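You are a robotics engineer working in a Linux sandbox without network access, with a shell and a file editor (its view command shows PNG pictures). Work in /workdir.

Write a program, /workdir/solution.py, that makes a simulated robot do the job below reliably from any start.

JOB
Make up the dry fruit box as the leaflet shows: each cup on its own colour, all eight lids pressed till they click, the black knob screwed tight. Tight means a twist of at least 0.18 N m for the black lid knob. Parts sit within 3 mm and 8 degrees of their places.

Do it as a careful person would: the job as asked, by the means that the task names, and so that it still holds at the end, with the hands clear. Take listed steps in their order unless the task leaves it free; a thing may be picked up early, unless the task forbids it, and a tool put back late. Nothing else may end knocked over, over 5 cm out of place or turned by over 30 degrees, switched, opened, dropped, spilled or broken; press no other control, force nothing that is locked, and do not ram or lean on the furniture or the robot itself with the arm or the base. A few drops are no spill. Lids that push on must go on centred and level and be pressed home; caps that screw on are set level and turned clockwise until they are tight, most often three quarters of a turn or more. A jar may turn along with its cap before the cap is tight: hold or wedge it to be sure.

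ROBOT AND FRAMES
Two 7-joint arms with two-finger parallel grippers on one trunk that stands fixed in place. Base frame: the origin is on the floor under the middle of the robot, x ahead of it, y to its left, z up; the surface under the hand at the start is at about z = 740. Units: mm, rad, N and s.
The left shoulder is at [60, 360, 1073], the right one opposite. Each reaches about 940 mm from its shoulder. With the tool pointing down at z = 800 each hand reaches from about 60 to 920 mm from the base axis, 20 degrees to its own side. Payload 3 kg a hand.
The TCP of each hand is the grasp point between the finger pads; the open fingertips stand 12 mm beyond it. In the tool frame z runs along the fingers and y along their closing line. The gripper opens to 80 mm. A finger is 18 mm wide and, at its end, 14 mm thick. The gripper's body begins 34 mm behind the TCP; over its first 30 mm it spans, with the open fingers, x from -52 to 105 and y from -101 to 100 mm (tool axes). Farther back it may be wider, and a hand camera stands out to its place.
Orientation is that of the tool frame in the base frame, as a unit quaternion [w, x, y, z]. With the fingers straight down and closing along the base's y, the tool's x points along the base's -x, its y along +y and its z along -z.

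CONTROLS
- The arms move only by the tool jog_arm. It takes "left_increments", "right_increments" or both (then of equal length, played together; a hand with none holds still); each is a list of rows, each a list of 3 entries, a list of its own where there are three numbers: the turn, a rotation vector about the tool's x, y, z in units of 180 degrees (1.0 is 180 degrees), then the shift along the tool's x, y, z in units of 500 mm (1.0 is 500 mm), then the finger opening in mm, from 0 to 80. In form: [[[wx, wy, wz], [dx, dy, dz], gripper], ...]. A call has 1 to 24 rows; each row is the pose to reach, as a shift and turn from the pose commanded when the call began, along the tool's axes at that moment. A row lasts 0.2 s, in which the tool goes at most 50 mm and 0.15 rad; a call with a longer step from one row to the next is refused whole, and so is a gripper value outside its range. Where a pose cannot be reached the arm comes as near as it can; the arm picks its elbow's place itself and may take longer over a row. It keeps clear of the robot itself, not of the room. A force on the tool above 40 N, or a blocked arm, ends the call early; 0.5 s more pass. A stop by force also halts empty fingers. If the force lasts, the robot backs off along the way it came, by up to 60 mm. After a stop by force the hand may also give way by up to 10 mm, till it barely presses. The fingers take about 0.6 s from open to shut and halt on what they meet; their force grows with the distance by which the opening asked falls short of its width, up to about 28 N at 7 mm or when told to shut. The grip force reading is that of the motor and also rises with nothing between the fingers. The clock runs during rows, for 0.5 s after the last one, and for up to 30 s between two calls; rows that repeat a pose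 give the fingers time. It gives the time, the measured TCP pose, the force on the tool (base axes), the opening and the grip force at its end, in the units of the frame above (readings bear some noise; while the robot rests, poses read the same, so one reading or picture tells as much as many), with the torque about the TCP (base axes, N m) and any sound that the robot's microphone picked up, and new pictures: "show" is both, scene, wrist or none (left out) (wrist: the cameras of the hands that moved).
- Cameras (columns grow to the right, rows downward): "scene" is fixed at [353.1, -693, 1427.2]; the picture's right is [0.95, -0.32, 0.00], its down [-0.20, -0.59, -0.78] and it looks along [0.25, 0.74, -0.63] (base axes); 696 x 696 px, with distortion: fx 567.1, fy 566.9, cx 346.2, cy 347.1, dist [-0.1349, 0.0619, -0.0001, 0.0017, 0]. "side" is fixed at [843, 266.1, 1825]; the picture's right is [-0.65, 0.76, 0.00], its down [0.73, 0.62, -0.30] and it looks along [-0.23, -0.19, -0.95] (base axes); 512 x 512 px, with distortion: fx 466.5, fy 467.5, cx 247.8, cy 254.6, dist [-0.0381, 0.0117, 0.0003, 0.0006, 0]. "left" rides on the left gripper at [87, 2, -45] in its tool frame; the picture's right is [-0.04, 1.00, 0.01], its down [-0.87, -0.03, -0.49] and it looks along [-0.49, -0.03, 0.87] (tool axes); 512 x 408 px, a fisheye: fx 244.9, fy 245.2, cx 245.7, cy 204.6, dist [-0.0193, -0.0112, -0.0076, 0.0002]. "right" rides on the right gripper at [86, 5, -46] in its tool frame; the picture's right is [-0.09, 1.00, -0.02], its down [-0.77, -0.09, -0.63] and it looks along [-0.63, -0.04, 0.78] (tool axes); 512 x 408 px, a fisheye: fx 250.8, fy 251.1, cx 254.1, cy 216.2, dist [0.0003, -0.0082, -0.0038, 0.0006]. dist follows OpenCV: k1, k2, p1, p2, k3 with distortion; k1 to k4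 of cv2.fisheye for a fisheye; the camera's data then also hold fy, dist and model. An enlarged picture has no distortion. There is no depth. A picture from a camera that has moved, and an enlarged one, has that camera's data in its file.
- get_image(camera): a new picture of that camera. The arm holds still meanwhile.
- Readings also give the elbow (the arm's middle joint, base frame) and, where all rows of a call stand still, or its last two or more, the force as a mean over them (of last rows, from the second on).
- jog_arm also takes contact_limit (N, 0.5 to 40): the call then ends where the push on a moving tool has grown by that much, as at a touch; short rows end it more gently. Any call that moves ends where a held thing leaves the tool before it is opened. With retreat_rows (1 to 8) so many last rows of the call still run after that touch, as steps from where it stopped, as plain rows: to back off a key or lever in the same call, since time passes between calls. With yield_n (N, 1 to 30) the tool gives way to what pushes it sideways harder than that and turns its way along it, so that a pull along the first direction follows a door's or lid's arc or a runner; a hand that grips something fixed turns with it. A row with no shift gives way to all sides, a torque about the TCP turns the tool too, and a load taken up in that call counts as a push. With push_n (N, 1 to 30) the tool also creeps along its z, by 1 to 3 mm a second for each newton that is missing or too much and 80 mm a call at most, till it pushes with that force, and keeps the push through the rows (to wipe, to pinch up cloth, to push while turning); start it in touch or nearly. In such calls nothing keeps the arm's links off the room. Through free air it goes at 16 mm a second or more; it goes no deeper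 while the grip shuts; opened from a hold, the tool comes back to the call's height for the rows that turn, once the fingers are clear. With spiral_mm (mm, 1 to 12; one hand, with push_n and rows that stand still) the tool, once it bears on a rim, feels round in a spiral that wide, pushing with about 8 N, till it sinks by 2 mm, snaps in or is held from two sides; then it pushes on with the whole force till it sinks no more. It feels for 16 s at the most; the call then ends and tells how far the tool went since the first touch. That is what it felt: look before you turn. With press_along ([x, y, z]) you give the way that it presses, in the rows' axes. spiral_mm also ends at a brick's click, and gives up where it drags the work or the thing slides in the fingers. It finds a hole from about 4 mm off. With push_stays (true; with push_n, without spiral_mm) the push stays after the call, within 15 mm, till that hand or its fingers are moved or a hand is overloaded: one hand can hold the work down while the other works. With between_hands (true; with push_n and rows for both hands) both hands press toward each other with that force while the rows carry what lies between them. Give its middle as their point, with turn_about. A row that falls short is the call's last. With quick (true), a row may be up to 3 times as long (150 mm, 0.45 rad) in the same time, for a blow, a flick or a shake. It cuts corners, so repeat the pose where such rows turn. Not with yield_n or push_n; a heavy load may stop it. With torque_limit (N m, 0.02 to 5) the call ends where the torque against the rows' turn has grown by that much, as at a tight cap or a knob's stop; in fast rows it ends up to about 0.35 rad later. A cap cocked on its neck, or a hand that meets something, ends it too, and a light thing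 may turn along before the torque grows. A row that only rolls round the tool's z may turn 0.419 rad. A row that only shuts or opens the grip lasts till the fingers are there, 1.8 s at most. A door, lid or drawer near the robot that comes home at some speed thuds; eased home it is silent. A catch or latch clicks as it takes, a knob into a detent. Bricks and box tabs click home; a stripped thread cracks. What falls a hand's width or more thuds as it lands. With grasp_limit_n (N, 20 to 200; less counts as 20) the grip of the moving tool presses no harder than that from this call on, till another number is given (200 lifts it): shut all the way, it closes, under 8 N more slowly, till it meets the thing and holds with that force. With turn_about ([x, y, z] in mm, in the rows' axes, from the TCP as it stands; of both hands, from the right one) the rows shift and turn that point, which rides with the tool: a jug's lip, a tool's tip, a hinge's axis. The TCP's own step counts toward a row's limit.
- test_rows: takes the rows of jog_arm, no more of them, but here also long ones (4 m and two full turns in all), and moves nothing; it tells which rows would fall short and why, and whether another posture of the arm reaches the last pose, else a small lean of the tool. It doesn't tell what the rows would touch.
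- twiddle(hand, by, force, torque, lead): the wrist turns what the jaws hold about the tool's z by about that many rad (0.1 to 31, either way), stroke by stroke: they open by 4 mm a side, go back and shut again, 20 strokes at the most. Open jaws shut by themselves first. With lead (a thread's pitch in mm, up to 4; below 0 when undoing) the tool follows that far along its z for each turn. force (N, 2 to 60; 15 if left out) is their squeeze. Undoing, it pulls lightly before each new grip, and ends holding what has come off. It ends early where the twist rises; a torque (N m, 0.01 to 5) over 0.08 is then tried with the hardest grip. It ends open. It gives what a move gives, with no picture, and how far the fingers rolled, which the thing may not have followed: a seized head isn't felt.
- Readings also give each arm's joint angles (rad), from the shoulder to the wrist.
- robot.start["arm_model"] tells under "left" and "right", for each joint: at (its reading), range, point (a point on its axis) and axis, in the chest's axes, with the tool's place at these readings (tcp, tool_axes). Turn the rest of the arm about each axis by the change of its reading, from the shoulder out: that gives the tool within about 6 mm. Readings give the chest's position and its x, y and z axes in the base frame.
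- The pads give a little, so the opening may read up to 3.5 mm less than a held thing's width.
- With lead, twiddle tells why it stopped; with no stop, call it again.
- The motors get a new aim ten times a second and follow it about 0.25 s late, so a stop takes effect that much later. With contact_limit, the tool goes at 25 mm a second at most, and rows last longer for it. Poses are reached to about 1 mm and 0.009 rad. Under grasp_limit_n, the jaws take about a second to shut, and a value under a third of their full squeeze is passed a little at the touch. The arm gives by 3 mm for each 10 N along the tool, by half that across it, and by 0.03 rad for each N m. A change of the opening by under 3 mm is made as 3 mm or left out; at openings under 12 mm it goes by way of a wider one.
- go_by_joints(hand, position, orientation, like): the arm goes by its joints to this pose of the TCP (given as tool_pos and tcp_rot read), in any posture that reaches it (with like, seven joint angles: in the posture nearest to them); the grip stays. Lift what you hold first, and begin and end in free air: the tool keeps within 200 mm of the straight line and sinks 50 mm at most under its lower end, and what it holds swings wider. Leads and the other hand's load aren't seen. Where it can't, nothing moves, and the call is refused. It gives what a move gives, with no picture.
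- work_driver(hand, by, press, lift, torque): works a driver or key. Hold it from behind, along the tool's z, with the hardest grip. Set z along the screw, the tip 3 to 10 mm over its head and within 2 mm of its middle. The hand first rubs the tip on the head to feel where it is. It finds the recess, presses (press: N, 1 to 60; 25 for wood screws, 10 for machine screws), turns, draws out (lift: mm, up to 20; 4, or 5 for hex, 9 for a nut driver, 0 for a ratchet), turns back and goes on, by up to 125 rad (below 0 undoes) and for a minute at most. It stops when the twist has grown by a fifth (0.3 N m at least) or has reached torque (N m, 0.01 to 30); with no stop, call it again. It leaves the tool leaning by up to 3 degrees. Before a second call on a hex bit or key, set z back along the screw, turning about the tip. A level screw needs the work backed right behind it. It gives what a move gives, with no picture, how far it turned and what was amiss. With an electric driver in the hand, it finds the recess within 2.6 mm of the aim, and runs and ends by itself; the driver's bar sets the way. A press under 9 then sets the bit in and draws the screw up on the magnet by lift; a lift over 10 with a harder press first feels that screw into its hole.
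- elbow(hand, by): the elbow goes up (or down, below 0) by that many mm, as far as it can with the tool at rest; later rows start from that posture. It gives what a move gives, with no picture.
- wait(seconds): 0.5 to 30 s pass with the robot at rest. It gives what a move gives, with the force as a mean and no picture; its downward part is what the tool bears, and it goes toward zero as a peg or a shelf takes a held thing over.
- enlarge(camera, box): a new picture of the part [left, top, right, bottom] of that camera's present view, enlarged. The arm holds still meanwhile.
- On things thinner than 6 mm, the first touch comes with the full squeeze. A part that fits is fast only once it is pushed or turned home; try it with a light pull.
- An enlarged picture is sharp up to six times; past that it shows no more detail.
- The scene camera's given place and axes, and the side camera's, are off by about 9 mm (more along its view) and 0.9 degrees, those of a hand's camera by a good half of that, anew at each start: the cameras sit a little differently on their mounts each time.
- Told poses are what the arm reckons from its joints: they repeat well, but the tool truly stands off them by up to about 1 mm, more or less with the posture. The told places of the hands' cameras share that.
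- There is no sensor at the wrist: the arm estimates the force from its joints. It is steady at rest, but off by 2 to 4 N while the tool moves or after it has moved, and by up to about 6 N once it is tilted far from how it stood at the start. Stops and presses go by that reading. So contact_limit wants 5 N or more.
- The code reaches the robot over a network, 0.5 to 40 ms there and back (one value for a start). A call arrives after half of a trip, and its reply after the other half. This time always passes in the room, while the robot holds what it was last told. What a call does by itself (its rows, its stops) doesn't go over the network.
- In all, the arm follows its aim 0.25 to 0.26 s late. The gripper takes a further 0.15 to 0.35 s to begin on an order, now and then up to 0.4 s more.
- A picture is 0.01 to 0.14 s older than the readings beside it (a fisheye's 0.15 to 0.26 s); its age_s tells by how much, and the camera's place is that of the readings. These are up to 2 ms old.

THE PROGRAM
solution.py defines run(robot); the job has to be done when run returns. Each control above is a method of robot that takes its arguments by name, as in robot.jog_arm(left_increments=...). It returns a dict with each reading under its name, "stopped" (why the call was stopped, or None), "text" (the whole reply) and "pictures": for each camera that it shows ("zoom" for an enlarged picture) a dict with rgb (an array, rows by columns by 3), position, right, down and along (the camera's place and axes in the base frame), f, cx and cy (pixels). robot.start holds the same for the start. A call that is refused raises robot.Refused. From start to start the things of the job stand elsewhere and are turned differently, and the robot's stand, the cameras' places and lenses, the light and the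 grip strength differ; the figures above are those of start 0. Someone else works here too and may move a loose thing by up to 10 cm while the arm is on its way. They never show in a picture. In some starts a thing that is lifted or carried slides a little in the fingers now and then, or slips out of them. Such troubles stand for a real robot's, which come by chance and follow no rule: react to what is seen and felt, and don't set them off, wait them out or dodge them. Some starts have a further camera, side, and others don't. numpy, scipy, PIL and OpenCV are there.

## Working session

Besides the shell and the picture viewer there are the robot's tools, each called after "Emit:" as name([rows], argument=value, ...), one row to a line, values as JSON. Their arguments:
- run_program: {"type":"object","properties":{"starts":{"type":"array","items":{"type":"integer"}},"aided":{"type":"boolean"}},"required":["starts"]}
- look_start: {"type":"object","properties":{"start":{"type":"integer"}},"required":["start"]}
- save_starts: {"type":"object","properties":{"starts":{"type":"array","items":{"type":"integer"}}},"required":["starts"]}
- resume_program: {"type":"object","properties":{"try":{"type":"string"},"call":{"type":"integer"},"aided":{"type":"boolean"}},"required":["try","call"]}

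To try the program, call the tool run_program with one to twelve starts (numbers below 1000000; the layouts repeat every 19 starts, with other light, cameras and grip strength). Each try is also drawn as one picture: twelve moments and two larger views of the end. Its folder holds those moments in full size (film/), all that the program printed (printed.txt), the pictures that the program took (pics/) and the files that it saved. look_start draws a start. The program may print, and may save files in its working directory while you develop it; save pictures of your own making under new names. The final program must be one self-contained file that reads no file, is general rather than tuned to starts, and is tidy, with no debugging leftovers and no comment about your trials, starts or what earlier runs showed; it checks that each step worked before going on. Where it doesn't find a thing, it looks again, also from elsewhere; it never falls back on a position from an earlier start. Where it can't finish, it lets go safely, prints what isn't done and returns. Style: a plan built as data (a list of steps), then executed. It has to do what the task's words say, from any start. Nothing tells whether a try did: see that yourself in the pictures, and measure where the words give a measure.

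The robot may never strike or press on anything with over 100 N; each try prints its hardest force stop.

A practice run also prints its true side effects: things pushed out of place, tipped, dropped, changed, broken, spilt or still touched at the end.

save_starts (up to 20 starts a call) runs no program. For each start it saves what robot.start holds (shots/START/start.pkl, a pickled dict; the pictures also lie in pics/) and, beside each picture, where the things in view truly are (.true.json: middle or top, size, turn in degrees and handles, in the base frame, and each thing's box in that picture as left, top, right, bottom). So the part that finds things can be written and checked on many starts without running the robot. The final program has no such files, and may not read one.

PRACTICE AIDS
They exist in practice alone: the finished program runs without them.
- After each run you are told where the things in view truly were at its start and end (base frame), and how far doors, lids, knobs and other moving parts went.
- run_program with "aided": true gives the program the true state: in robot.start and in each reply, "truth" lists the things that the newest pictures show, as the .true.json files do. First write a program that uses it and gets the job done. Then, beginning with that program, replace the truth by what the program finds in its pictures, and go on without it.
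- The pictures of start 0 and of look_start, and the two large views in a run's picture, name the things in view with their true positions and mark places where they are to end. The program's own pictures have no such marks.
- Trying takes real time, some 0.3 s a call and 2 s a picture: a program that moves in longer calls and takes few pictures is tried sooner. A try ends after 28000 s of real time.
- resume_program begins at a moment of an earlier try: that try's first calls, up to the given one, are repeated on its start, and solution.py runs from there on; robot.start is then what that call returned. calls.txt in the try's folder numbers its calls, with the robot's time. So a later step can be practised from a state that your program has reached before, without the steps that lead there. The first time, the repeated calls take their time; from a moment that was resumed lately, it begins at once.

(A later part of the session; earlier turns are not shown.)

```bash
cd /workdir; cat src/e_parts.py src/f_bench.py
```

```text
# ---------------------------------------------------------------- the parts (mm, at scale 1)

SEAT_PITCH = 61.65
SEATS = np.vstack([[0, 0, 0], SEAT_PITCH * heading(turns(6))])
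SEAT_DISC = 20.7        # radius of a seat's coloured disc
BOX_FLOOR = 3.          # the seats' height over the board
BOX_RADIUS = 96.2
BOX_RIM = 56.           # over the seats
COVER_ON_BOX = 48.5     # the window lid's foot over the seats
WASHER = 12.6           # the collar's place over the window lid's foot
STUD = 33.              # the stud's tip over the window lid's foot
THREAD = 6.5            # how far the knob sinks as it is screwed on
LEAD = 1.25             # the thread's pitch
BOARD = 12.             # the board's thickness
ON_ITS_KNOB = 2.58      # the tilt of a small lid that lies upside down
ON_EDGE = 1.05          # a tilt from which it drops the right way up


@dataclass(frozen=True)
class Kind:
    shape: Shape
    bulk: tuple             # (radius, top): cylinders that enclose it
    width: float            # where the fingers take it
    hold: tuple             # the heights between which they take it
    level: float            # its foot over the seats when it is set in its place


KINDS = {
    "cup": Kind(Shape(rings=((0, 0, 21.5, 33.5), (0, 0, 26.5, 32.5), (0, 0, 26.5, 1.5)),
                      solids=((0, 0, 26.5, 1.5, 32.5),), flanks=((26.5, 2, 32),)),
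                bulk=((26.5, 33.5),), width=53., hold=(16.5, 33.5), level=1.1),
    "lid": Kind(Shape(rings=((0, 0, 29.5, 8.5), (0, 0, 25.5, 8.5), (0, 0, 6.6, 23)),
                      solids=((0, 0, 7, 8.5, 23),), flanks=((7, 9, 22),),
                      below=((0, 0, 29.2, 0), *[(0, 0, 6.6, 7.5)] * 3)),
                bulk=((29.5, 8.5), (7, 24)), width=14., hold=(10, 24), level=28.2),
    "cover": Kind(Shape(rings=((0, 0, 81, 11), (0, 0, 99.6, 10.4), (0, 0, 12, WASHER)),
                        solids=((0, 0, 5, WASHER, STUD),), flanks=((5, 14, 25),)),
                  bulk=((100, 11), (5, STUD)), width=10., hold=(14.2, 28), level=COVER_ON_BOX),
    "collar": Kind(Shape(rings=((0, 0, 17, 9), (0, 0, 6.45, 12), (0, 0, 17, 0)),
                         solids=((0, 0, 17, 0, 9),), flanks=((17, 1, 8),)),
                   bulk=((17, 12),), width=34., hold=(1.5, 9), level=COVER_ON_BOX + WASHER),
    "knob": Kind(Shape(rings=((0, 0, 17, 21.7), (0, 0, 17, 15.7), (0, 0, 17, 27.8), (0, 0, 10.2, 0), (0, 0, 12.5, 32)),
                       solids=((0, 0, 17, 15.7, 27.8), (0, 0, 10.2, 0, 16.5), (0, 0, 12.5, 27, 32), (0, 0, 15, 27, 30)),
                       flanks=((17, 15.7, 27.8), (10.2, 0, 13)), smooth=True),
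                 bulk=((17, 32),), width=34., hold=(14.5, 29), level=COVER_ON_BOX + STUD - 1.7 - THREAD),
}


def box_shape(filling, covered=False):
    """The box with what its seats hold so far: None, "cup" or "lid" for each."""
    def rings_of(kind, x=0, y=0):
        return [(x, y, radius, KINDS[kind].level + height) for _, _, radius, height in KINDS[kind].shape.rings[:2]]

    if covered:
        return Shape(tuple(rings_of("cover")))
    rings, solids = [(0, 0, BOX_RADIUS, BOX_RIM)], []
    for (x, y, _), content in zip(SEATS, filling):
        if content:
            rings += rings_of(content, x, y)
            solids += [(x, y, radius - .5, 0, KINDS[content].level + top - 1) for radius, top in KINDS[content].bulk]
        else:
            rings.append((x, y, SEAT_DISC, 0))
    return Shape(tuple(rings), tuple(solids), mouth=(BOX_RADIUS - 3, BOX_RIM))


def girth(thing):
    return KINDS[thing.kind].bulk[0][0] * thing.scale


def grasp(thing):
    """The thing's width where the fingers take it, and the heights between which they do."""
    kind = KINDS[thing.kind]
    return np.array((59., -4, 12.5) if thing.upturned else (kind.width, *kind.hold)) * thing.scale


def on_edge(thing):
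    return thing.upturned and thing.tilt < ON_EDGE + .2


def as_block(thing):
    solids = [(0, 0, radius + 1.5, -1, top + 1) for radius, top in KINDS[thing.kind].bulk]
    return replace(thing, shape=Shape((), tuple(solids)))


def overlaps(thing, others):
    return any(norm((thing.hub - other.hub)[:2]) < girth(other) + 5 for other in others)


def underside(thing):
    """Points round the lower and upper edge of the thing's widest part."""
    radius, top = KINDS[thing.kind].bulk[0]
    ring = radius * heading(turns(16))
    return carried(thing.T, np.vstack([ring, ring + UP * top]) * thing.scale)


def lowest(thing):
    return underside(thing)[:, 2].min()


# ---------------------------------------------------------------- finding things

def spot_seats(view, centre, half):
    """Finds the ring of coloured seats: a score of up to 7, each seat's middle, and its colour."""
    step = 3.
    rgb, points, seen = view.plan(centre, half, step)
    tints = likeness(rgb) * seen
    discs = np.array([cv2.blur(tint, (9, 9)) for tint in tints])
    best = (-1.,)
    for yaw, size in itertools.product(np.linspace(-np.pi / 6, np.pi / 6, 12, endpoint=False), (.88, .94, 1., 1.07)):
        cells = np.round(size * SEATS @ rot(UP * yaw).T / step).astype(int)
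        under = np.array([np.roll(discs, (-j, -i), (1, 2)) for i, j, _ in cells])
        score = np.minimum(under.max(0).sum(0), under.max(1).sum(0))
        j, i = np.unravel_index(score.argmax(), score.shape)
        if score[j, i] > best[0]:
            best = score[j, i], points[j, i] + cells * step, under[:, :, j, i]
    score, middles, table = best
    colours = linear_sum_assignment(-np.log(table + 1e-3))[1]
    for middle, colour in zip(middles, colours):
        for _ in range(3):
            weights = tints[colour] ** 2 * (np.linalg.norm(points - middle, axis=-1) < 27)
            middle += np.tensordot(weights, points - middle, 2) / (weights.sum() + 1e-3)
    return score, middles, [COLOURS[colour] for colour in colours]


def disc_mean(image, radius):
    size = 2 * int(round(radius)) + 1
    kernel = cv2.getStructuringElement(cv2.MORPH_ELLIPSE, (size, size)).astype(np.float32)
    return cv2.filter2D(np.asarray(image, np.float32), -1, kernel / kernel.sum())


def blackness(rgb):
    return np.clip((26 - np.ptp(rgb, axis=-1)) / 14, 0, 1) * np.clip((125 - rgb.max(-1)) / 50, 0, 1)


def ring_score(rgb, seen, radii):
    """For each pixel, the share of the rings round it (radii in pixels) on which an edge lies."""
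    dy, dx = np.gradient(rgb, axis=(0, 1))
    power = (dx ** 2 + dy ** 2).sum(-1) + 1e-6
    score = np.zeros(seen.shape, np.float32)
    angles = turns(32)[:16]
    for angle in angles:
        c, s = np.cos(angle), np.sin(angle)
        along = ((c * dx + s * dy) ** 2).sum(-1)
        edge = cv2.dilate((seen * (along / power) ** 4 * along / (along + 25)).astype(np.float32), np.ones((2, 2)))
        for radius in (*radii, *-np.array(radii)):
            score += np.roll(edge, (round(radius * s), round(radius * c)), (0, 1))
    return score / (2 * len(radii) * len(angles))


def tint_round(thing, view, radius, height):
    ring = radius * heading(turns(40)) + UP * height
    return np.median(sample(view.smooth, view.project(carried(thing.T, ring * thing.scale))[None])[0], 0)


def tint_of(thing, view):
    """The colour of the thing's upper side."""
    if thing.kind == "knob":
        return tint_round(thing, view, 9, 23)
    if thing.fallen:
        lying = np.sin(thing.tilt)
        return tint_round(thing.moved(UP * girth(thing) * lying), view, 5, 17 * lying)
    return tint_round(thing, view, *np.mean(thing.shape.rings[:2], 0)[2:])


def least_glaring(kind, *tints):
    """Glare makes a colour paler and black lighter."""
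    return max(tints, key=blackness if kind == "knob" else lambda tint: hsv(tint)[1])


def right_way_round(cup, view):
    """A fallen cup has the same outline either way round, but its bottom is plain and its top is not."""
    facing = cup if cup.axis @ (view.T[:3, 3] - cup.point(17)) > 0 else cup.tumbled_to(-cup.axis)
    rim, inside = (tint_round(facing, view, radius, 33.5) for radius in (23.5, 14))
    print('    mouth', round(norm(rim - inside) / norm(rim), 2), round(facing.axis @ unit(view.T[:3, 3] - facing.hub), 2))  #dev
    return facing if norm(rim - inside) > .2 * norm(rim) else facing.tumbled_to(-facing.axis)


def right_way_up(lid, guess, view):
    """The lid, or one that lies upside down near the guess if that fits clearly better."""
    first, *others = map(guess.turned_to, leanings(ON_ITS_KNOB, 12))
    upturned = settle(first, view, leeway(15, 8, .2), others, 12.)
    return upturned if upturned.match > max(lid.match + .1, .88) and abs(upturned.tilt - ON_ITS_KNOB) < .2 else lid


def unlike(rgb, colour):
    """How far a tint is from a named colour; under 1 it may pass for it."""
    hue, saturation, value = hsv(rgb)
    if colour == "white":
        return saturation / .3 + (value < .38)
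    return np.hypot(hue_gap(hue, colour) / 1.8, .25 / max(saturation, .01))


class Bench:
    """What is known of the box, the loose parts and their surroundings."""

    GOOD = {"cup": .68, "lid": .68, "cover": .6, "collar": .58, "knob": .8}

    def __init__(self, arms, wanted):
        self.arms = arms
        self.box = None
        self.board = 755.       # the height of the board that the parts lie on; a guess till the box is measured
        self.frame = None       # the box's first pose, which tells how the board lies
        self.seat_colours = []
        self.done = []          # (kind, seat) of the parts that are in their places
        self.loose = []
        self.wanted = Counter(wanted)
        self.area, self.back = None, np.inf

    @property
    def scale(self):
        return self.box.scale

    def part(self, kind, T):
        return Thing(kind, KINDS[kind].shape, T, self.scale)

    def place_of(self, kind, seat):
        """A part as it sits when it is in its place."""
        foot = SEATS[self.seat_colours.index(seat) if seat else 0] + UP * KINDS[kind].level
        return replace(self.part(kind, pose(carried(self.box.T, foot * self.scale))), colour=seat if kind == "cup" else "")

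    def on_board(self, thing):
        return thing.moved(UP * (self.board - lowest(thing)))

    def in_place(self, thing, seat):
        off = thing.foot - self.place_of(thing.kind, seat).foot
        return norm(off[:2]) < 4.5 and abs(off[2]) < 4 and thing.tilt < .1

    @property
    def fitted(self):
        return [self.place_of(*part) for part in self.done]

    @property
    def level_parts(self):
        """The loose parts that stand on the board."""
        return [thing for thing in self.loose if thing.tilt < .01 and thing.foot[2] > self.board - 5]

    @property
    def covered(self):
        return ("cover", "") in self.done

    @property
    def filled_box(self):
        filling = [next((kind for kind in ("lid", "cup") if (kind, seat) in self.done), None) for seat in self.seat_colours]
        return replace(self.box, shape=box_shape(filling, self.covered))

    def use(self, arm):
        for other in self.arms:
            if other is not arm:
                other.park()
        return arm

    def nearest_arms(self, point):
        return sorted(self.arms, key=lambda arm: norm(arm.shoulder - point))

    def viewpoints(self, arm, target, distances, slants, rays=(.45,)):
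        """Reachable poses from which the hand's camera has the target in view."""
        for distance, slant, ray, yaw in itertools.product(distances, slants, rays, turns(12)):
            for side in turns(8 if slant else 1):
                back = UP * np.cos(slant) + heading(side) * np.sin(slant)
                axes = tool_axes(yaw)
                axes = rot(swing(axes @ [-np.sin(ray), 0, np.cos(ray)], -back)) @ axes
                T = pose(target + distance * back - axes @ arm.mount[:3, 3], axes)
                ahead, _, above = T[:3, 3] - target
                if axes[2, 2] < -.82 and above > 140 + 2 * max(ahead, 0) and arm.strain(T) < .6:
                    yield T

    def look_down(self, target, height, radius=165.):
        """An enlarged picture of a place from as straight above it as an arm can get."""
        for slant, arm in itertools.product((0., .2, .4, .6), self.nearest_arms(target)):
            poses = list(self.viewpoints(arm, target, [height], [slant]))
            if poses:
                goal = min(poses, key=lambda T: arm.strain(T) + .2 * abs(arm.posture(T)[1] - arm.roll))
                self.use(arm).move(at_height(arm.aim, max(arm.aim[2, 3], self.board + 150)), goal, opening=WIDE, rest=1)
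                return arm.look(target, radius) if radius else arm.look()
        raise Trouble("no arm can look at a place that it has to see")

    # -- the box and the cameras

    def read_seats(self):
        """The seats' middles and colours, as seen from right above, where the box's wall hides none of them."""
        for x, y in ((640, 90), (640, -150), (620, 300), (480, 0), (780, 0)):
            target = np.array([x, y, self.board])
            for radius, half in ((None, 330), (150, 160)):
                score, middles, colours = spot_seats(self.look_down(target, 400, radius), target, half)
                print('box score', score)  #dev
                if score < 4.2:
                    break
                target = middles.mean(0)
            else:
                return middles, colours
        raise Trouble("the box is not to be seen")

    def find_box(self):
        middles, self.seat_colours = self.read_seats()
        x, y, _ = middles[1] - middles[4]
        guess = Thing("box", Shape(box_shape([None] * 7).rings[1:], mouth=(BOX_RADIUS - 3, BOX_RIM)),
                      pose(middles.mean(0), rot(UP * np.arctan2(y, x))), 1.)
        self.box = guess
        sights = {arm: self.circle_box(arm) for arm in self.arms}
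        slack = leeway(20, 15, turn=.2 * UP, scale=.08, mount=1)
        fits = [fit(guess, views, slack, (5, 4, 3, 2, 1.5, 1), marks) for views, marks in sights.values()]
        print([(f.foot.round(1), round(f.scale, 4), round(f.match, 2)) for f in fits])  #dev
        if min(box.match for box in fits) < .5:
            raise Trouble("the pictures of the box do not agree")
        scale, z = np.mean([(box.scale, box.foot[2]) for box in fits], 0)
        for box, (views, _) in zip(fits, sights.values()):
            agreed = replace(box, T=at_height(box.T, z), scale=scale)
            self.box = fit(agreed, views, leeway(5, turn=.05 * UP, mount=1), (4, 3, 2, 1, 1))
            print(self.box.foot, self.box.match, views[0].arm.mount_error[:3, 3])  #dev
        self.board, self.frame = z - BOX_FLOOR * scale, self.box.T

    def track_box(self, view, others=()):
        """Measures the box anew, with what it holds by now; tells whether it was seen."""
        box = self.filled_box
        others = [replace(box, T=T) for T in (*others, *(box.T @ pose(0, rot(UP * yaw)) for yaw in (-.1, -.05, .05, .1)))]
        seen = settle(box, view, leeway(10, 1.5, turn=.1 * UP), others)
        print('track box', (seen.foot - box.foot).round(1), round(np.degrees(bearing(seen.T[:, 0]) - bearing(box.T[:, 0])), 1), round(seen.match, 2))  #dev
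< truncated lines 318-322 >
...def refind_box(self):
        """Looks for the box from above, where it is no longer seen at its place."""
        for offset in ([0, 0, 0], [-60, 90, 0], [-60, -90, 0]):
            view = self.look_down(self.box.point(BOX_RIM) + offset, 340, 200)
            rgb, points, seen = view.plan(self.box.point(BOX_RIM), 260, 2.)
            score = ring_score(rgb, seen, [(81 if self.covered else BOX_RADIUS) * self.scale / 2])
            peaks = score == cv2.dilate(score, np.ones((11, 11)))
            middles = points[peaks][np.argsort(-score[peaks])[:4]] - UP * BOX_RIM * self.scale
            yaws = np.linspace(-.5, .5, 21)
            if self.track_box(view, [pose(foot, self.box.T[:3, :3] @ rot(UP * yaw)) for foot in middles for yaw in yaws]):
                self.track_box(view)
                return
        raise Trouble("the box is not to be seen")

    def circle_box(self, arm):
        """Pictures of the box from poses as unlike as can be, which tell how the camera is mounted."""
        centre = self.box.foot
        poses = list(self.viewpoints(arm, centre, (205, 270, 370), (0, .28, .55), (.15, .6)))
        if len(poses) < 6:
            raise Trouble("an arm cannot look into the box")
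        traits = np.array([[*T[:3, 0], *3 * T[:3, 2], norm((T @ arm.mount)[:3, 3] - centre) / 80] for T in poses])
        chosen = [int(traits[:, -1].argmin())]
        while len(chosen) < 6:
            chosen.append(int(np.linalg.norm(traits[:, None] - traits[chosen], axis=-1).min(1).argmax()))
        views, marks = [], []
        for T in sorted((poses[i] for i in chosen), key=lambda T: -arm.posture(T)[1]):
            self.use(arm).move(T, rest=1)
            view = arm.look(centre + UP * 15, 115)
            score, middles, colours = spot_seats(view, centre, 150)
            print('cal', round(score, 1), round(norm(view.T[:3, 3] - centre)))  #dev
            if score > 4.2:
                seats = SEATS[[self.seat_colours.index(colour) for colour in colours]]
                views.append(view)
                marks += [(view, seats, view.project(middles), np.tile(normal, (7, 1))) for normal in np.eye(2)]
        if len(views) < 4:
            raise Trouble("the box is hidden from a hand's camera")
        return views, marks

    # -- the loose parts

    def candidates(self, kind, view, centre, half, colour=""):
        """Guesses at things on the level plane round centre, the likeliest first; with a colour, at a cup that fell over."""
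        step, rings = 2., KINDS[kind].shape.rings
        hub = UP * rings[0][3] * self.scale
        rgb, points, seen = view.plan(centre + hub, half, step)
        radii = [ring[2] * self.scale / step for ring in rings[:2]]
        if kind == "knob" or colour:
            blot = (likeness(rgb)[COLOURS.index(colour)] if colour else blackness(rgb)) * seen
            score = disc_mean(blot, .8 * radii[0]) - .8 * disc_mean(blot, 2 * radii[1]) + .15
        else:
            score = ring_score(rgb, seen, radii)
            if kind == "collar":
                score *= np.clip(5 * disc_mean(likeness(rgb)[COLOURS.index("yellow")], radii[0]), 0, 1)
        score = cv2.GaussianBlur(score, (0, 0), .8)
        peaks = (score == cv2.dilate(score, np.ones((15, 15)))) & (score > .36)
        guess = replace(self.part(kind, pose(-hub)), colour=colour)
        guess = guess.tumbled_to(heading(0.)).moved(hub / 2) if colour else guess
        return [guess.moved(point) for point in points[peaks][np.argsort(-score[peaks])]]

    def examine(self, guess, view):
        """The thing as this view shows it near the guess, or None if it is not there."""
        if self.in_box(guess.hub):
            view = view.past(self.filled_box)
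        if guess.kind == "knob" or guess.fallen:
            others, slack, reach = map(guess.tumbled_to, [UP, -UP] + leanings(1.45, 18)), leeway(15, 8, .3, .3), 12.
        else:
            others, slack, reach = map(guess.turned_to, [UP] + leanings(.22, 8) + leanings(.45, 8)), leeway(15, 6, .4), 8.
        others = [*others, *guess.along_sight(view, (-8, -4, 4, 8))]
        thing = settle(guess, view, slack, others, reach)
        upended = [thing.turned_to(-UP), *guess.turned_to(-UP).along_sight(view, (0, -10, -20))]
        level = settle(thing.turned_to(UP), view, leeway(15, 6), upended * (guess.kind == "knob"), 5.)
        if level.match > thing.match - (.15 if thing.tilt * girth(thing) < 3 else .03):
            thing = level
        if thing.kind == "cup" and thing.fallen:
            thing = right_way_round(thing, view)
        if thing.kind == "lid" and self.done and thing.part in self.lacking():
            middle, = guess.along_sight(view, [0 if self.in_box(guess.hub) else self.board + 14 - guess.hub[2]])
            thing = right_way_up(thing, middle, view)
        tint = tint_of(thing, view)
        if len(guess.tint) and thing.kind != "lid" and thing.match > .8 and norm(thing.hub - guess.hub) < 7:
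            tint = least_glaring(thing.kind, tint, guess.tint)
        thing.tint = tint
        colours = ["yellow"] if thing.kind == "collar" else [thing.colour] if thing.colour else COLOURS
        looks_right = {"knob": blackness(tint) > .3, "lid": hsv(tint)[1] < .45 or self.in_box(thing.hub),
                       "cover": True}.get(thing.kind, any(unlike(tint, colour) < 1 for colour in colours))
        floor = -4 if self.in_box(thing.hub) else -BOARD - (18 if thing.shape.smooth else 8)
        lies_low = floor < lowest(thing) - self.board < (90 if self.in_box(thing.hub, girth(thing)) else 10)
        rim = view.project(thing.hub + girth(thing) * heading(turns(12)))
        whole = view.holds(rim).mean() > (.4 if thing.kind == "cover" else .9)
        print('    ex', thing.kind, thing.colour, thing.foot.round(1), round(np.degrees(thing.tilt)), round(thing.match, 2), tint.round(), looks_right, lies_low, whole)  #dev
        return thing if thing.match > self.GOOD[thing.kind] and looks_right and lies_low and whole else None

    def in_box(self, point, margin=5.):
        return norm((point - self.box.foot)[:2]) < BOX_RADIUS * self.scale + margin

    def on_table(self, point):
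        ahead, aside, _ = carried(np.linalg.inv(self.frame), point)
        return ahead < 300 and abs(aside) < 680 and not self.in_box(point)

    def scan(self, view, centre, half):
        """Looks for parts on the table; of those seen now and before, the clearest are kept."""
        found = list(self.loose)
        for kind in ("cover", "cup", "lid", "collar", "knob"):
            misses = 0
            for guess in self.candidates(kind, view, np.array([*centre[:2], self.board - 3]), half):
                sure = [thing for thing in found if thing.match > .88]
                enough = kind != "cup" and sum(thing.kind == kind for thing in sure) >= self.wanted[guess.part]
                if misses < 8 and self.on_table(guess.hub) and not enough and not overlaps(guess, sure):
                    thing = self.examine(guess, view.arm.look(guess.hub, 45) if kind == "knob" else view)
                    found += [thing] if thing else []
                    misses += not thing
        self.loose = []
        for thing in sorted(found, key=lambda thing: -thing.match - girth(thing) / 100):
            if (thing.kind == "cup" or thing.part in self.lacking()) and not overlaps(thing, self.loose):
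                self.loose.append(thing)
        self.name_cups()

    def name_cups(self):
        """Shares out the wanted colours among the loose cups, so that a colour cast cannot swap two of them."""
        cups = [thing for thing in self.loose if thing.kind == "cup"]
        colours = [colour for kind, colour in self.wanted if kind == "cup"]
        gaps = np.array([unlike(cup.tint, colour) for cup in cups for colour in colours]).reshape(len(cups), len(colours))
        costs = np.where(gaps < 1, gaps ** 2 - 3 * np.array([cup.match for cup in cups])[:, None], 9)
        self.loose = [thing for thing in self.loose if thing not in cups]
        for i, j in zip(*linear_sum_assignment(costs)):
            if gaps[i, j] < 1:
                cups[i].colour = colours[j]
                self.loose.append(cups[i])

    def search_fallen(self, view, centre, half):
        """Takes a closer look at each patch that has a lost cup's colour."""
        for colour in [colour for kind, colour in self.lacking() if kind == "cup"]:
            guesses = [guess for guess in self.candidates("cup", view, np.array([*centre[:2], self.board]), half, colour)
                       if not overlaps(guess, self.loose) and self.depth(guess.hub) < self.back + 60]
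            seen = filter(None, (self.examine(guess, view.arm.look(guess.point(17), 60)) for guess in guesses[:4]))
            self.loose += sorted(seen, key=lambda thing: -thing.match)[:1]

    def search_box(self):
        """Looks for lost parts that have fallen into the box or onto it."""
        view = self.look_down(self.box.point(BOX_RIM), 230, 135)
        for kind, colour in self.lacking():
            known = [thing.hub for thing in self.fitted if thing.kind == kind]

            def is_new(thing):
                return all(norm(thing.along_sight(view, [hub[2] - thing.hub[2]])[0].hub - hub) >= 8 for hub in known)

            levels = [self.candidates(kind, view, self.box.point(z), 140 + KINDS[kind].bulk[0][0]) for z in range(0, 80, 11)]
            guesses = [guess for level in levels for guess in list(filter(is_new, level))[:4]]
            seen = [self.examine(replace(guess, colour=colour), view) for guess in guesses]
            seen = [thing for thing in seen if thing and is_new(thing) and thing.match > self.GOOD[kind] + .08]
            self.loose += sorted(seen, key=lambda thing: -thing.match)[:1]

    def lacking(self):
        return self.wanted - Counter(thing.part for thing in self.loose)

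    def survey(self, near=None, least=0, height=340):
        """Looks over the table, from more and more places while a wanted thing is not found."""
        places = [(-30, y) for y in (-330, -120, 120, 350)]
        places += [(x, y) for y in (480, 240, 0, -240, -480, -640) for x in (-160, 70)]
        targets = [carried(self.frame, [x, y, 0]) for x, y in places]
        if near is not None:
            targets = [np.array([*near[:2], self.board])] + sorted(targets, key=lambda target: norm(target - near))
        for count, target in enumerate(targets):
            if count < least or self.lacking():
                with suppress(Trouble):
                    view = self.look_down(target, height)
                    self.scan(view, target, 280)
                    if not least:
                        self.search_fallen(view, target, 280)
                    if count == least and self.lacking():
                        self.search_box()

    def true_up(self, arm):
        """Finds the wrist's axis in its camera's view, by rolling the hand over a part."""
        things = [self.on_board(thing) for thing in self.level_parts if thing.kind in ("cup", "lid")]
        things.sort(key=lambda thing: abs(norm(thing.foot - arm.shoulder) - 600) + 2 * self.depth(thing.foot))
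        for thing in things[:4]:
            views, marks = [], []
            for roll, height in ((1.2, 165), (1.2, 95), (-.1, 95), (-1.4, 95), (-2.7, 95), (-1.9, 165)):
                axes = tool_axes(bearing(thing.foot - arm.shoulder) + arm.sign * roll)
                self.travel(arm, pose([*thing.foot[:2], self.board + height], axes))
                view = arm.look(thing.hub, 48)
                seen = settle(thing, view, leeway(15, 6))
                print('roll', seen.foot.round(1), round(seen.match, 2))  #dev
                if seen.match < .65:
                    break
                views.append(view)
                marks.append(find_edges(seen, view, 1.)[0])
            else:
                before = arm.mount_error
                seen = fit(thing, views, leeway(5, .3, mount=.5), (1.2, 1), marks)
                print('trued', seen.foot.round(1), round(seen.match, 2), arm.mount_error[:3, 3].round(1), [fit(seen, [v], leeway(15, 6)).foot.round(1).tolist() for v in views])  #dev
                if seen.match > .65:
                    return
                arm.mount_error = before
        raise Trouble("the pictures from a hand do not agree")

    # -- room to move

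    def mark_out(self):
        """Notes where the board surely is, and the line behind which the leaflet and other things stand."""
        rim = self.box.foot + 80 * heading(turns(12))
        self.area = cv2.convexHull(np.vstack([rim, *(thing.foot for thing in self.level_parts)])[:, :2].astype(np.float32))
        self.back = BOX_RADIUS + 25
        for thing in self.loose:
            self.make_room(thing)

    def make_room(self, thing):
        """Where a part lies, the leaflet is not; one that is off the board may lie right against it."""
        self.back = max(self.back, self.depth(thing.hub) + girth(thing) + (15 if lowest(thing) > self.board - 6 else 2))

    def depth(self, points):
        """How far behind the box's first place the points lie."""
        return (points - self.frame[:3, 3]) @ self.frame[:3, 0]

    def backdrop(self, points):
        """How high the leaflet may stand at these places."""
        return self.board - BOARD + (self.depth(points) - self.back) / .6

    def travel(self, arm, goal, held=None):
        """Takes the hand to a pose, over all that stands on the table but no higher than it has to."""
        points = np.vstack(hand_points(arm.width))
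        if held:
            sagged = underside(held) - UP * girth(held) / 7     # it may slide and tip in the fingers
            points = np.vstack([points, carried(np.linalg.inv(arm.T), sagged)])
        top = self.box.foot[2] + self.scale * (BOX_RIM + (28 if self.covered else 0))
        path = [arm.aim] + arm.between(arm.aim, goal, 30 if held else 44, .13)
        heights = []
        for T in path:
            room = carried(T, points)
            over_box = np.linalg.norm((room - self.box.foot)[:, :2], axis=1) < BOX_RADIUS * self.scale + 25
            floor = np.maximum(np.where(over_box, top, self.board + 36), self.backdrop(room)) + 12
            heights.append(T[2, 3] + np.max(floor - room[:, 2]))
        heights = maximum_filter1d(heights, 3)
        heights = np.minimum(np.maximum.accumulate(heights), np.maximum.accumulate(heights[::-1])[::-1])
        if not held:
            heights = np.maximum(heights, [T[2, 3] for T in path])
        reply = self.use(arm).move(*map(at_height, path, heights), goal, opening=None if held else WIDE, rest=1)
        if not reply["stopped"] and 5 < norm((arm.T - goal)[:3, 3]) < 20:
            reply = arm.move(goal, rest=1)
        if reply["stopped"] or norm((arm.T - goal)[:3, 3]) > 8:
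            raise Trouble(f"the {arm.side} hand did not get to where it was sent: {reply['stopped'] or 'out of reach'}")
```

```bash
cd /workdir; cat src/h_job.py
```

```text
# ---------------------------------------------------------------- the job

@dataclass(frozen=True)
class Step:
    kind: str           # the part
    seat: str           # the colour of the seat that it belongs to
    finish: str         # how it is made fast: the name of a method of Job

    @property
    def part(self):
        return self.kind, self.seat if self.kind == "cup" else ""

    @property
    def loose_fit(self):
        return self.finish in ("set_in", "slip_on")

    def __str__(self):
        return {"cup": f"{self.seat} cup", "lid": f"lid of the {self.seat} cup", "cover": "window lid"}.get(self.kind, self.kind)


LEAFLET = (("red",), ("blue", "yellow"), ("purple", "orange"), ("white", "green"))
PLAN = [Step(kind, seat, finish) for seats in LEAFLET
        for kind, finish in (("cup", "set_in"), ("lid", "click_on")) for seat in seats]
PLAN += [Step("cover", "", "click_on"), Step("collar", "", "slip_on"), Step("knob", "", "screw_on")]

BASES = {"lid": "cup", "collar": "cover", "knob": "collar"}     # what each part goes on
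TIGHT = .18     # N m


def brought(thing, goal):
    """The least motion that takes the thing to the goal's place and axis."""
    return pose(goal.foot, rot(swing(thing.axis, goal.axis))) @ pose(-thing.foot)


@contextmanager
def noting_snag(thing, stance):
    """After a trouble, the thing is next taken along another line."""
    try:
        yield
    except Trouble:
        thing.snags += (stance.T[:3, 1],)
        raise


class Job:
    ATTEMPTS = 9

    def __init__(self, robot):
        self.robot = robot
        self.arms = [Arm(robot, side) for side in ("left", "right")]
        self.bench = Bench(self.arms, [step.part for step in PLAN])
        self.arm = None
        self.box_lost = False
        self.load = None        # the thing in the fingers, placed in the tool frame
        self.felt = None        # the last step whose part was felt or heard to go home

    @property
    def held(self):
        return replace(self.load, T=self.arm.T @ self.load.T)

    @property
    def holding(self):
        return bool(self.load) and self.arm.width > grasp(self.held)[0] - 7 and self.arm.squeeze > 8

    def prepare(self):
        bench = self.bench
        self.persist("finding the box", bench.find_box)
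        bench.survey(least=4)
        bench.mark_out()
        for t in bench.loose: print('FOUND', t.kind, t.colour, t.foot.round(1), round(np.degrees(t.tilt)), round(t.match, 2))  #dev
        print('LACK', bench.lacking())  #dev
        for arm in self.arms:
            self.persist(f"truing up the {arm.side} camera", bench.true_up, arm)

    def sight(self, step):
        """Measures anew what the part is to go on, from the hand that holds the part; gives its place."""
        bench, arm = self.bench, self.arm
        view = arm.look() if step.kind == "cover" or bench.covered else arm.look(bench.box.point(20), 110)
        if not bench.track_box(view if step.kind == "cover" else view.past(as_block(self.held))):
            self.box_lost = True
            raise Trouble("the box is not where it was")
        if step.kind in BASES:
            base = bench.place_of(BASES[step.kind], step.seat)
            view = arm.look(base.hub, 42 if step.kind == "lid" else 28).past(as_block(self.held), bench.filled_box)
            seen = settle(base, view, leeway(10, 1.5), reach=4.)
            print('sight', base.kind, (seen.foot - base.foot).round(1), round(seen.match, 2))  #dev
            if seen.match > .55:
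                bench.box = bench.box.moved(seen.foot - base.foot)
        return bench.place_of(step.kind, step.seat)

    # -- taking

    def choose(self, step):
        """Of the things that would do, the one nearest to the box that has given the least trouble."""
        bench = self.bench
        bench.loose = [thing for thing in bench.loose if len(thing.snags) < 6]
        for height in (280, 390):
            if not any(thing.part == step.part for thing in bench.loose):
                bench.survey(height=height)
        things = [thing for thing in bench.loose if thing.part == step.part]
        if not things:
            raise DeadEnd(f"the {step} is not to be seen")
        return min(things, key=lambda thing: (len(thing.snags) // 2, thing.fallen, norm(thing.foot - bench.box.foot)))

    def hover(self, thing, goal):
        """Brings a hand over the thing, and looks; gives the route for the thing as it is seen from there."""
        bench = self.bench
        for _ in range(4):
            bench.make_room(thing)
            route = Planner(bench, thing).route(goal)
            if route.cost > AWKWARD or thing.snags:
                route = Planner(bench, thing, thorough=True).route(goal)
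            if route.cost == np.inf:
                thing.snags += (UP, UP)
                raise Trouble("no hand can get at it")
            print('route', route.arm.side, round(route.cost, 1), 'final' if route.put.thing is goal else route.put.thing.foot.round(), 'gaps', round(route.take.gap, 1), round(route.put.gap, 1), route.grip.pitch, route.grip.shift, route.grip.short)  #dev
            self.arm = route.arm
            with noting_snag(thing, route.take):
                bench.travel(self.arm, shifted(route.take.T, HOVER * way_out(route.take.T)))
            seen = bench.examine(thing, self.arm.look(thing.hub, girth(thing) + 24))
            if not seen:
                bench.loose.remove(thing)
                bench.survey(thing.hub)
                for same in (other for other in bench.loose if overlaps(other, [thing])):
                    same.snags = (*thing.snags, route.take.T[:3, 1])
                raise Trouble("it is no longer seen where it was")
            motion = brought(thing, seen)
            close = norm(seen.hub - thing.hub) < 7 and norm(seen.axis - thing.axis) < .08
            thing.T, thing.tint = seen.T, seen.tint
            bench.name_cups()
            if thing not in bench.loose or thing.part != goal.part:
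                raise Trouble("from close by it has another colour")
            if close:
                route.take.T = motion @ route.take.T
                return route
        raise Trouble("the pictures of it do not agree")

    def take(self, thing, stance):
        arm, width = self.arm, grasp(thing)[0]
        out = way_out(stance.T)
        top = underside(thing)[:, 2].max() if thing.fallen else thing.point(KINDS[thing.kind].bulk[-1][1])[2]
        if self.bench.in_box(thing.hub, girth(thing) + 25):
            top = max(top, self.bench.box.point(BOX_RIM)[2])
        depth = top - carried(stance.T, hand_points(width)[0])[:, 2].min() + 4 + girth(thing) * .3 * (thing.tilt > .1)
        arm.move(shifted(stance.T, depth * out), opening=width + 8 + 2 * np.clip(stance.gap - 2.5, -1.5, 4), step=20, rest=2)
        for limit in (7, 8):
            touched = arm.move(stance.T, step=5, contact_limit=limit)["stopped"]
            if norm((arm.T - stance.T)[:3, 3]) <= (2 if touched else 5):
                break
        else:
            raise Trouble("the fingers " + ("met something on their way down" if touched else "did not reach it"))
        arm.move(arm.aim, opening=width - 9, rest=4)
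        print('grip', round(arm.width - width, 1), (arm.T - stance.T)[:3, 3].round(1))  #dev
        if not -6.5 < arm.width - width < 2.5:
            raise Trouble("the fingers did not close on it")
        load = replace(thing, T=np.linalg.inv(arm.T) @ thing.T, snags=())
        load = load.turned_to(unit(load.axis * [1, 0, 1]))      # the pads square it and centre it
        self.load = load.moved(load.foot * [0, -1, 0])
        self.bench.loose.remove(thing)
        if arm.move(shifted(arm.aim, 24 * out), step=8)["stopped"] or not self.holding:
            raise Trouble("it did not come up with the hand")

    def check_grip(self):
        """Measures how the part sits in the fingers, which press a thin cup oval."""
        arm, held, across = self.arm, self.held, self.load.T[1, :3]
        give = max(0, 1 - (arm.width + .7) / (2 * girth(held))) * (held.kind == "cup")
        squash = pose(0, np.eye(3) - give * np.outer(across, across))
        held.T = held.T @ squash
        view = arm.look() if held.kind == "cover" else arm.look(held.hub, girth(held) + 16)
        slid = [held.moved(-UP * drop) for drop in range(2, 15, 2)]
        kept = settle(held, view, leeway(3, 6), slid, reach=2.)
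        axes = [rot(arm.T[:3, 1] * angle) @ held.axis for angle in (-.3, -.15, .15, .3)]
        free = settle(kept, view, leeway(3, 6, turn=.2 * arm.T[:3, 1]), map(kept.turned_to, axes), reach=4.)
        print('in hand', (kept.foot - held.foot).round(1), round(kept.match, 2), np.degrees(swing(held.axis, free.axis) @ arm.T[:3, :3]).round(1), round(free.match, 2), 'foot', carried(np.linalg.inv(arm.T), kept.foot).round(1))  #dev
        seen = free if free.match > kept.match + .08 and norm(free.axis - kept.axis) * girth(held) > .9 else kept
        if seen.match < .65:
            askew = settle(held, view, leeway(3, 6, .3), map(held.turned_to, leanings(.15, 8) + leanings(.3, 8)), reach=4.)
            print('askew', round(np.degrees(askew.tilt)), round(askew.match, 2))  #dev
            seen = askew if askew.match > .82 else seen
        if seen.match < (.68 if held.shape.smooth else .45):
            raise Trouble("it does not sit in the fingers as it should")
        self.load = replace(seen, T=np.linalg.inv(arm.T) @ seen.T @ np.linalg.inv(squash))

    def let_go(self, spare=8.):
        """Opens the fingers and draws the hand back; gives the thing as it was left."""
        arm, thing = self.arm, self.held
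        arm.move(arm.aim, opening=grasp(thing)[0] + spare, rest=4)
        self.load = None
        out = way_out(arm.aim)
        arm.move(shifted(arm.aim, 8 * out), shifted(arm.aim, 20 * out), shifted(arm.aim, HOVER * out), step=22)
        arm.move(arm.aim, opening=WIDE)
        if on_edge(thing):
            return self.bench.on_board(thing.turned_to(UP).moved(-.85 * girth(thing) * thing.axis))
        return thing

    def lower(self, goal, start, beyond=1.):
        """Lowers the part to the goal, slowly from start mm above it; gives how far it stayed short."""
        arm, bench = self.arm, self.bench
        T = brought(self.held, goal) @ arm.T
        entry = max(start + 4, bench.box.point(BOX_RIM)[2] + 5 - goal.foot[2] if bench.in_box(goal.hub) else 0)
        arm.move(at_height(T, max(arm.aim[2, 3], T[2, 3] + entry)), shifted(T, UP * entry), step=15, rest=1)
        for height, step, limit in ((start, 5, 8), (-beyond, 2, 6), (-beyond, 1.5, 9)):
            if self.holding and self.held.foot[2] - goal.foot[2] > height + 2.5:
                T = shifted(arm.aim, goal.foot - self.held.foot)
                arm.move(at_height(T, arm.aim[2, 3] - .5), shifted(T, UP * height), step=step, contact_limit=limit)
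                print('lower', (self.held.foot - goal.foot).round(1))  #dev
        if not self.holding:
            raise Trouble("it left the fingers")
        return self.held.foot[2] - goal.foot[2]

    def fetch(self, thing, step):
        """Ends with the thing in the fingers, over its place."""
        for _ in range(5):
            goal = self.bench.place_of(step.kind, step.seat)
            route = self.hover(thing, goal)
            with noting_snag(thing, route.take):
                self.take(thing, route.take)
            final = route.put.thing is goal
            rise = {"cup": 72, "lid": 55, "cover": 30, "collar": 50, "knob": 40}[step.kind] if final else 48
            self.bench.travel(self.arm, shifted(route.put.T, UP * rise * self.bench.scale), self.held)
            self.check_grip()
            if final:
                return
            place = replace(thing, T=route.put.T @ np.linalg.inv(route.take.T) @ thing.T)
            self.lower(self.bench.on_board(place) if thing.fallen else route.put.thing, 6, 2.5)
            thing = self.let_go()
            self.bench.loose.append(thing)
        raise Trouble("it cannot be brought to its place")

    # -- making parts fast

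    def press(self, force, rows, **options):
        arm = self.arm
        return arm.play([arm.aim] * rows, push_n=force, press_along=(-arm.aim[2, :3]).round(3).tolist(), **options)

    def set_in(self, goal):
        if self.lower(goal, 15) > 16:
            raise Trouble("something is in its way")
        for force, rows, options in ((8, 10, {}), (6, 4, {"spiral_mm": 3})):
            if self.held.foot[2] > goal.foot[2] + 3.5:
                self.press(force, rows, **options)
                print('pressed', (self.held.foot - goal.foot).round(1))  #dev
        self.let_go(3.)

    def click_on(self, goal):
        clicks = self.arm.clicks
        if self.lower(goal, 12) < 12:
            for options in ({}, {"spiral_mm": 3}):
                self.press(28, 12, **options)
                print('pressed', (self.held.foot - goal.foot).round(1))  #dev
                if self.arm.clicks > clicks and (options or self.held.foot[2] < goal.foot[2] + 2):
                    self.let_go()
                    return
        raise Trouble("it did not click")

    def slip_on(self, goal):
        if self.lower(goal, 25) > 3:
            self.press(8, 6, spiral_mm=3)
            print('pressed', (self.held.foot - goal.foot).round(1))  #dev
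        if self.held.foot[2] > goal.foot[2] + 10:
            raise Trouble("it does not go over the stud")
        self.let_go()

    def screw_on(self, goal):
        arm = self.arm
        arm.wind_back(2.8)
        if self.lower(goal, THREAD + 8, 0) > THREAD + 5:
            raise Trouble("it does not sit on the stud")
        arm.turn(2.8, push_n=4)
        for _ in range(8):
            if arm.twiddle(by=25, force=20, torque=.07, lead=LEAD)["stopped"] and self.tighten():
                self.let_go()
                return
        arm.twiddle(by=-31, force=60, lead=-LEAD)
        raise Trouble("it does not get tight")

    def tighten(self):
        """Turns the knob on in short steps, pushing so that the box stays; tells whether the twist was enough."""
        arm = self.arm
        arm.wind_back(2.)
        idle = np.mean([arm.turn(.08) for _ in range(8)])
        arm.move(arm.aim, opening=0, rest=6)
        if not self.holding:
            raise Trouble("it is no longer between the fingers")
        twists = []
        while len(twists) < 3 or len(twists) < 14 and np.mean(twists[-3:]) < 1.5 * TIGHT:
            twists.append(arm.turn(.08, push_n=8) - idle)
        twist = np.mean(twists[-3 if len(twists) < 14 else -8:])
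        print('twists', round(idle, 2), np.round(twists, 2))  #dev
        print(f"knob: twist {twist:.2f} N m")
        return twist > 1.1 * TIGHT

    # -- doing a step, and doing it again

    def attempt(self, step):
        bench = self.bench
        thing = self.choose(step)
        if (step.loose_fit or step is self.felt) and bench.in_place(thing, step.seat):
            bench.loose.remove(thing)
        else:
            self.fetch(thing, step)
            getattr(self, step.finish)(self.sight(step))
            self.felt = step
            self.confirm(step)
        bench.done.append((step.kind, step.seat))
        bench.wanted -= Counter([step.part])

    def confirm(self, step):
        """Looks whether the part that the hand has just left is in its place."""
        bench = self.bench
        goal = bench.place_of(step.kind, step.seat)
        view = self.arm.look() if step.kind == "cover" else self.arm.look(goal.hub, girth(goal) + 20)
        view = view.past(bench.filled_box)
        seen = settle(goal, view, leeway(6, .5))
        free = settle(seen, view, leeway(6, 4, .2), [goal.turned_to(axis).moved(UP * 4) for axis in leanings(.18, 12)])
        print('PLACED', step, (seen.foot - goal.foot).round(1), round(seen.match, 2), 'free', round(np.degrees(free.tilt)), round(free.foot[2] - goal.foot[2]), round(free.match, 2))  #dev
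        if free.match > seen.match + .12:
            seen = free
        if seen.match > .55 and not step.loose_fit:
            return
        if not bench.track_box(self.arm.look().past(as_block(seen))):
            bench.refind_box()
        if seen.match < .55 or not bench.in_place(seen, step.seat):
            bench.loose += [replace(seen, tint=tint_of(seen, view))] * (seen.match > .6)
            bench.survey(goal.hub)
            raise Trouble("it does not sit in its place")

    def put_down(self):
        """Leaves what the hand holds on a free part of the board."""
        arm, bench = self.arm, self.bench
        arm.move(shifted(arm.aim, UP * 30), step=10)
        for place, yaw in itertools.product(Planner(bench, self.held).resting_places(), (0, .8, -.8)):
            T = pose(place.foot, rot(UP * yaw)) @ pose(-self.held.foot) @ arm.T
            if self.holding and arm.strain(T) < 3:
                bench.travel(arm, shifted(T, UP * (50 + self.held.foot[2] - lowest(self.held))), self.held)
                self.lower(bench.on_board(self.held), 15, 15)
                bench.loose.append(self.let_go())
                return

    def recover(self):
        """Frees the hand after a trouble, and looks for what has been lost."""
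        arm, bench = self.arm, self.bench
        if self.holding:
            with suppress(Trouble, self.robot.Refused):
                self.put_down()
        if self.holding:
            arm.move(at_height(arm.aim, bench.board), step=5, contact_limit=7)
        if arm:
            lost, self.load = self.load, None
            arm.move(arm.aim, opening=arm.width + 8 * (arm.squeeze > 8), rest=3)
            arm.move(shifted(arm.aim, way_out(arm.aim) * 40), step=15)
            where = arm.T[:3, 3]
            if self.box_lost:
                self.box_lost = False
                bench.refind_box()
            if lost:
                bench.survey(where)

    def persist(self, name, action, *arguments):
        for _ in range(self.ATTEMPTS):
            try:
                return action(*arguments)
            except (Trouble, self.robot.Refused) as trouble:
                print(f"{name}: {trouble}")
                print('TROUBLE', name, trouble)  #dev
                with suppress(Trouble):
                    self.recover()
        raise DeadEnd(f"{name} failed {self.ATTEMPTS} times")


def run(robot):
    job, steps = Job(robot), list(PLAN)
    try:
        job.prepare()
        while steps:
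            print('STEP', steps[0])  #dev
            job.persist(steps[0], job.attempt, steps[0])
            steps.pop(0)
        print("The box is made up.")
    except (DeadEnd, Trouble, robot.Refused) as trouble:
        print(f"Stopped: {trouble}. Not done: {', '.join(map(str, steps))}.")
    for arm in job.arms:
        with suppress(robot.Refused):
            arm.park()
```

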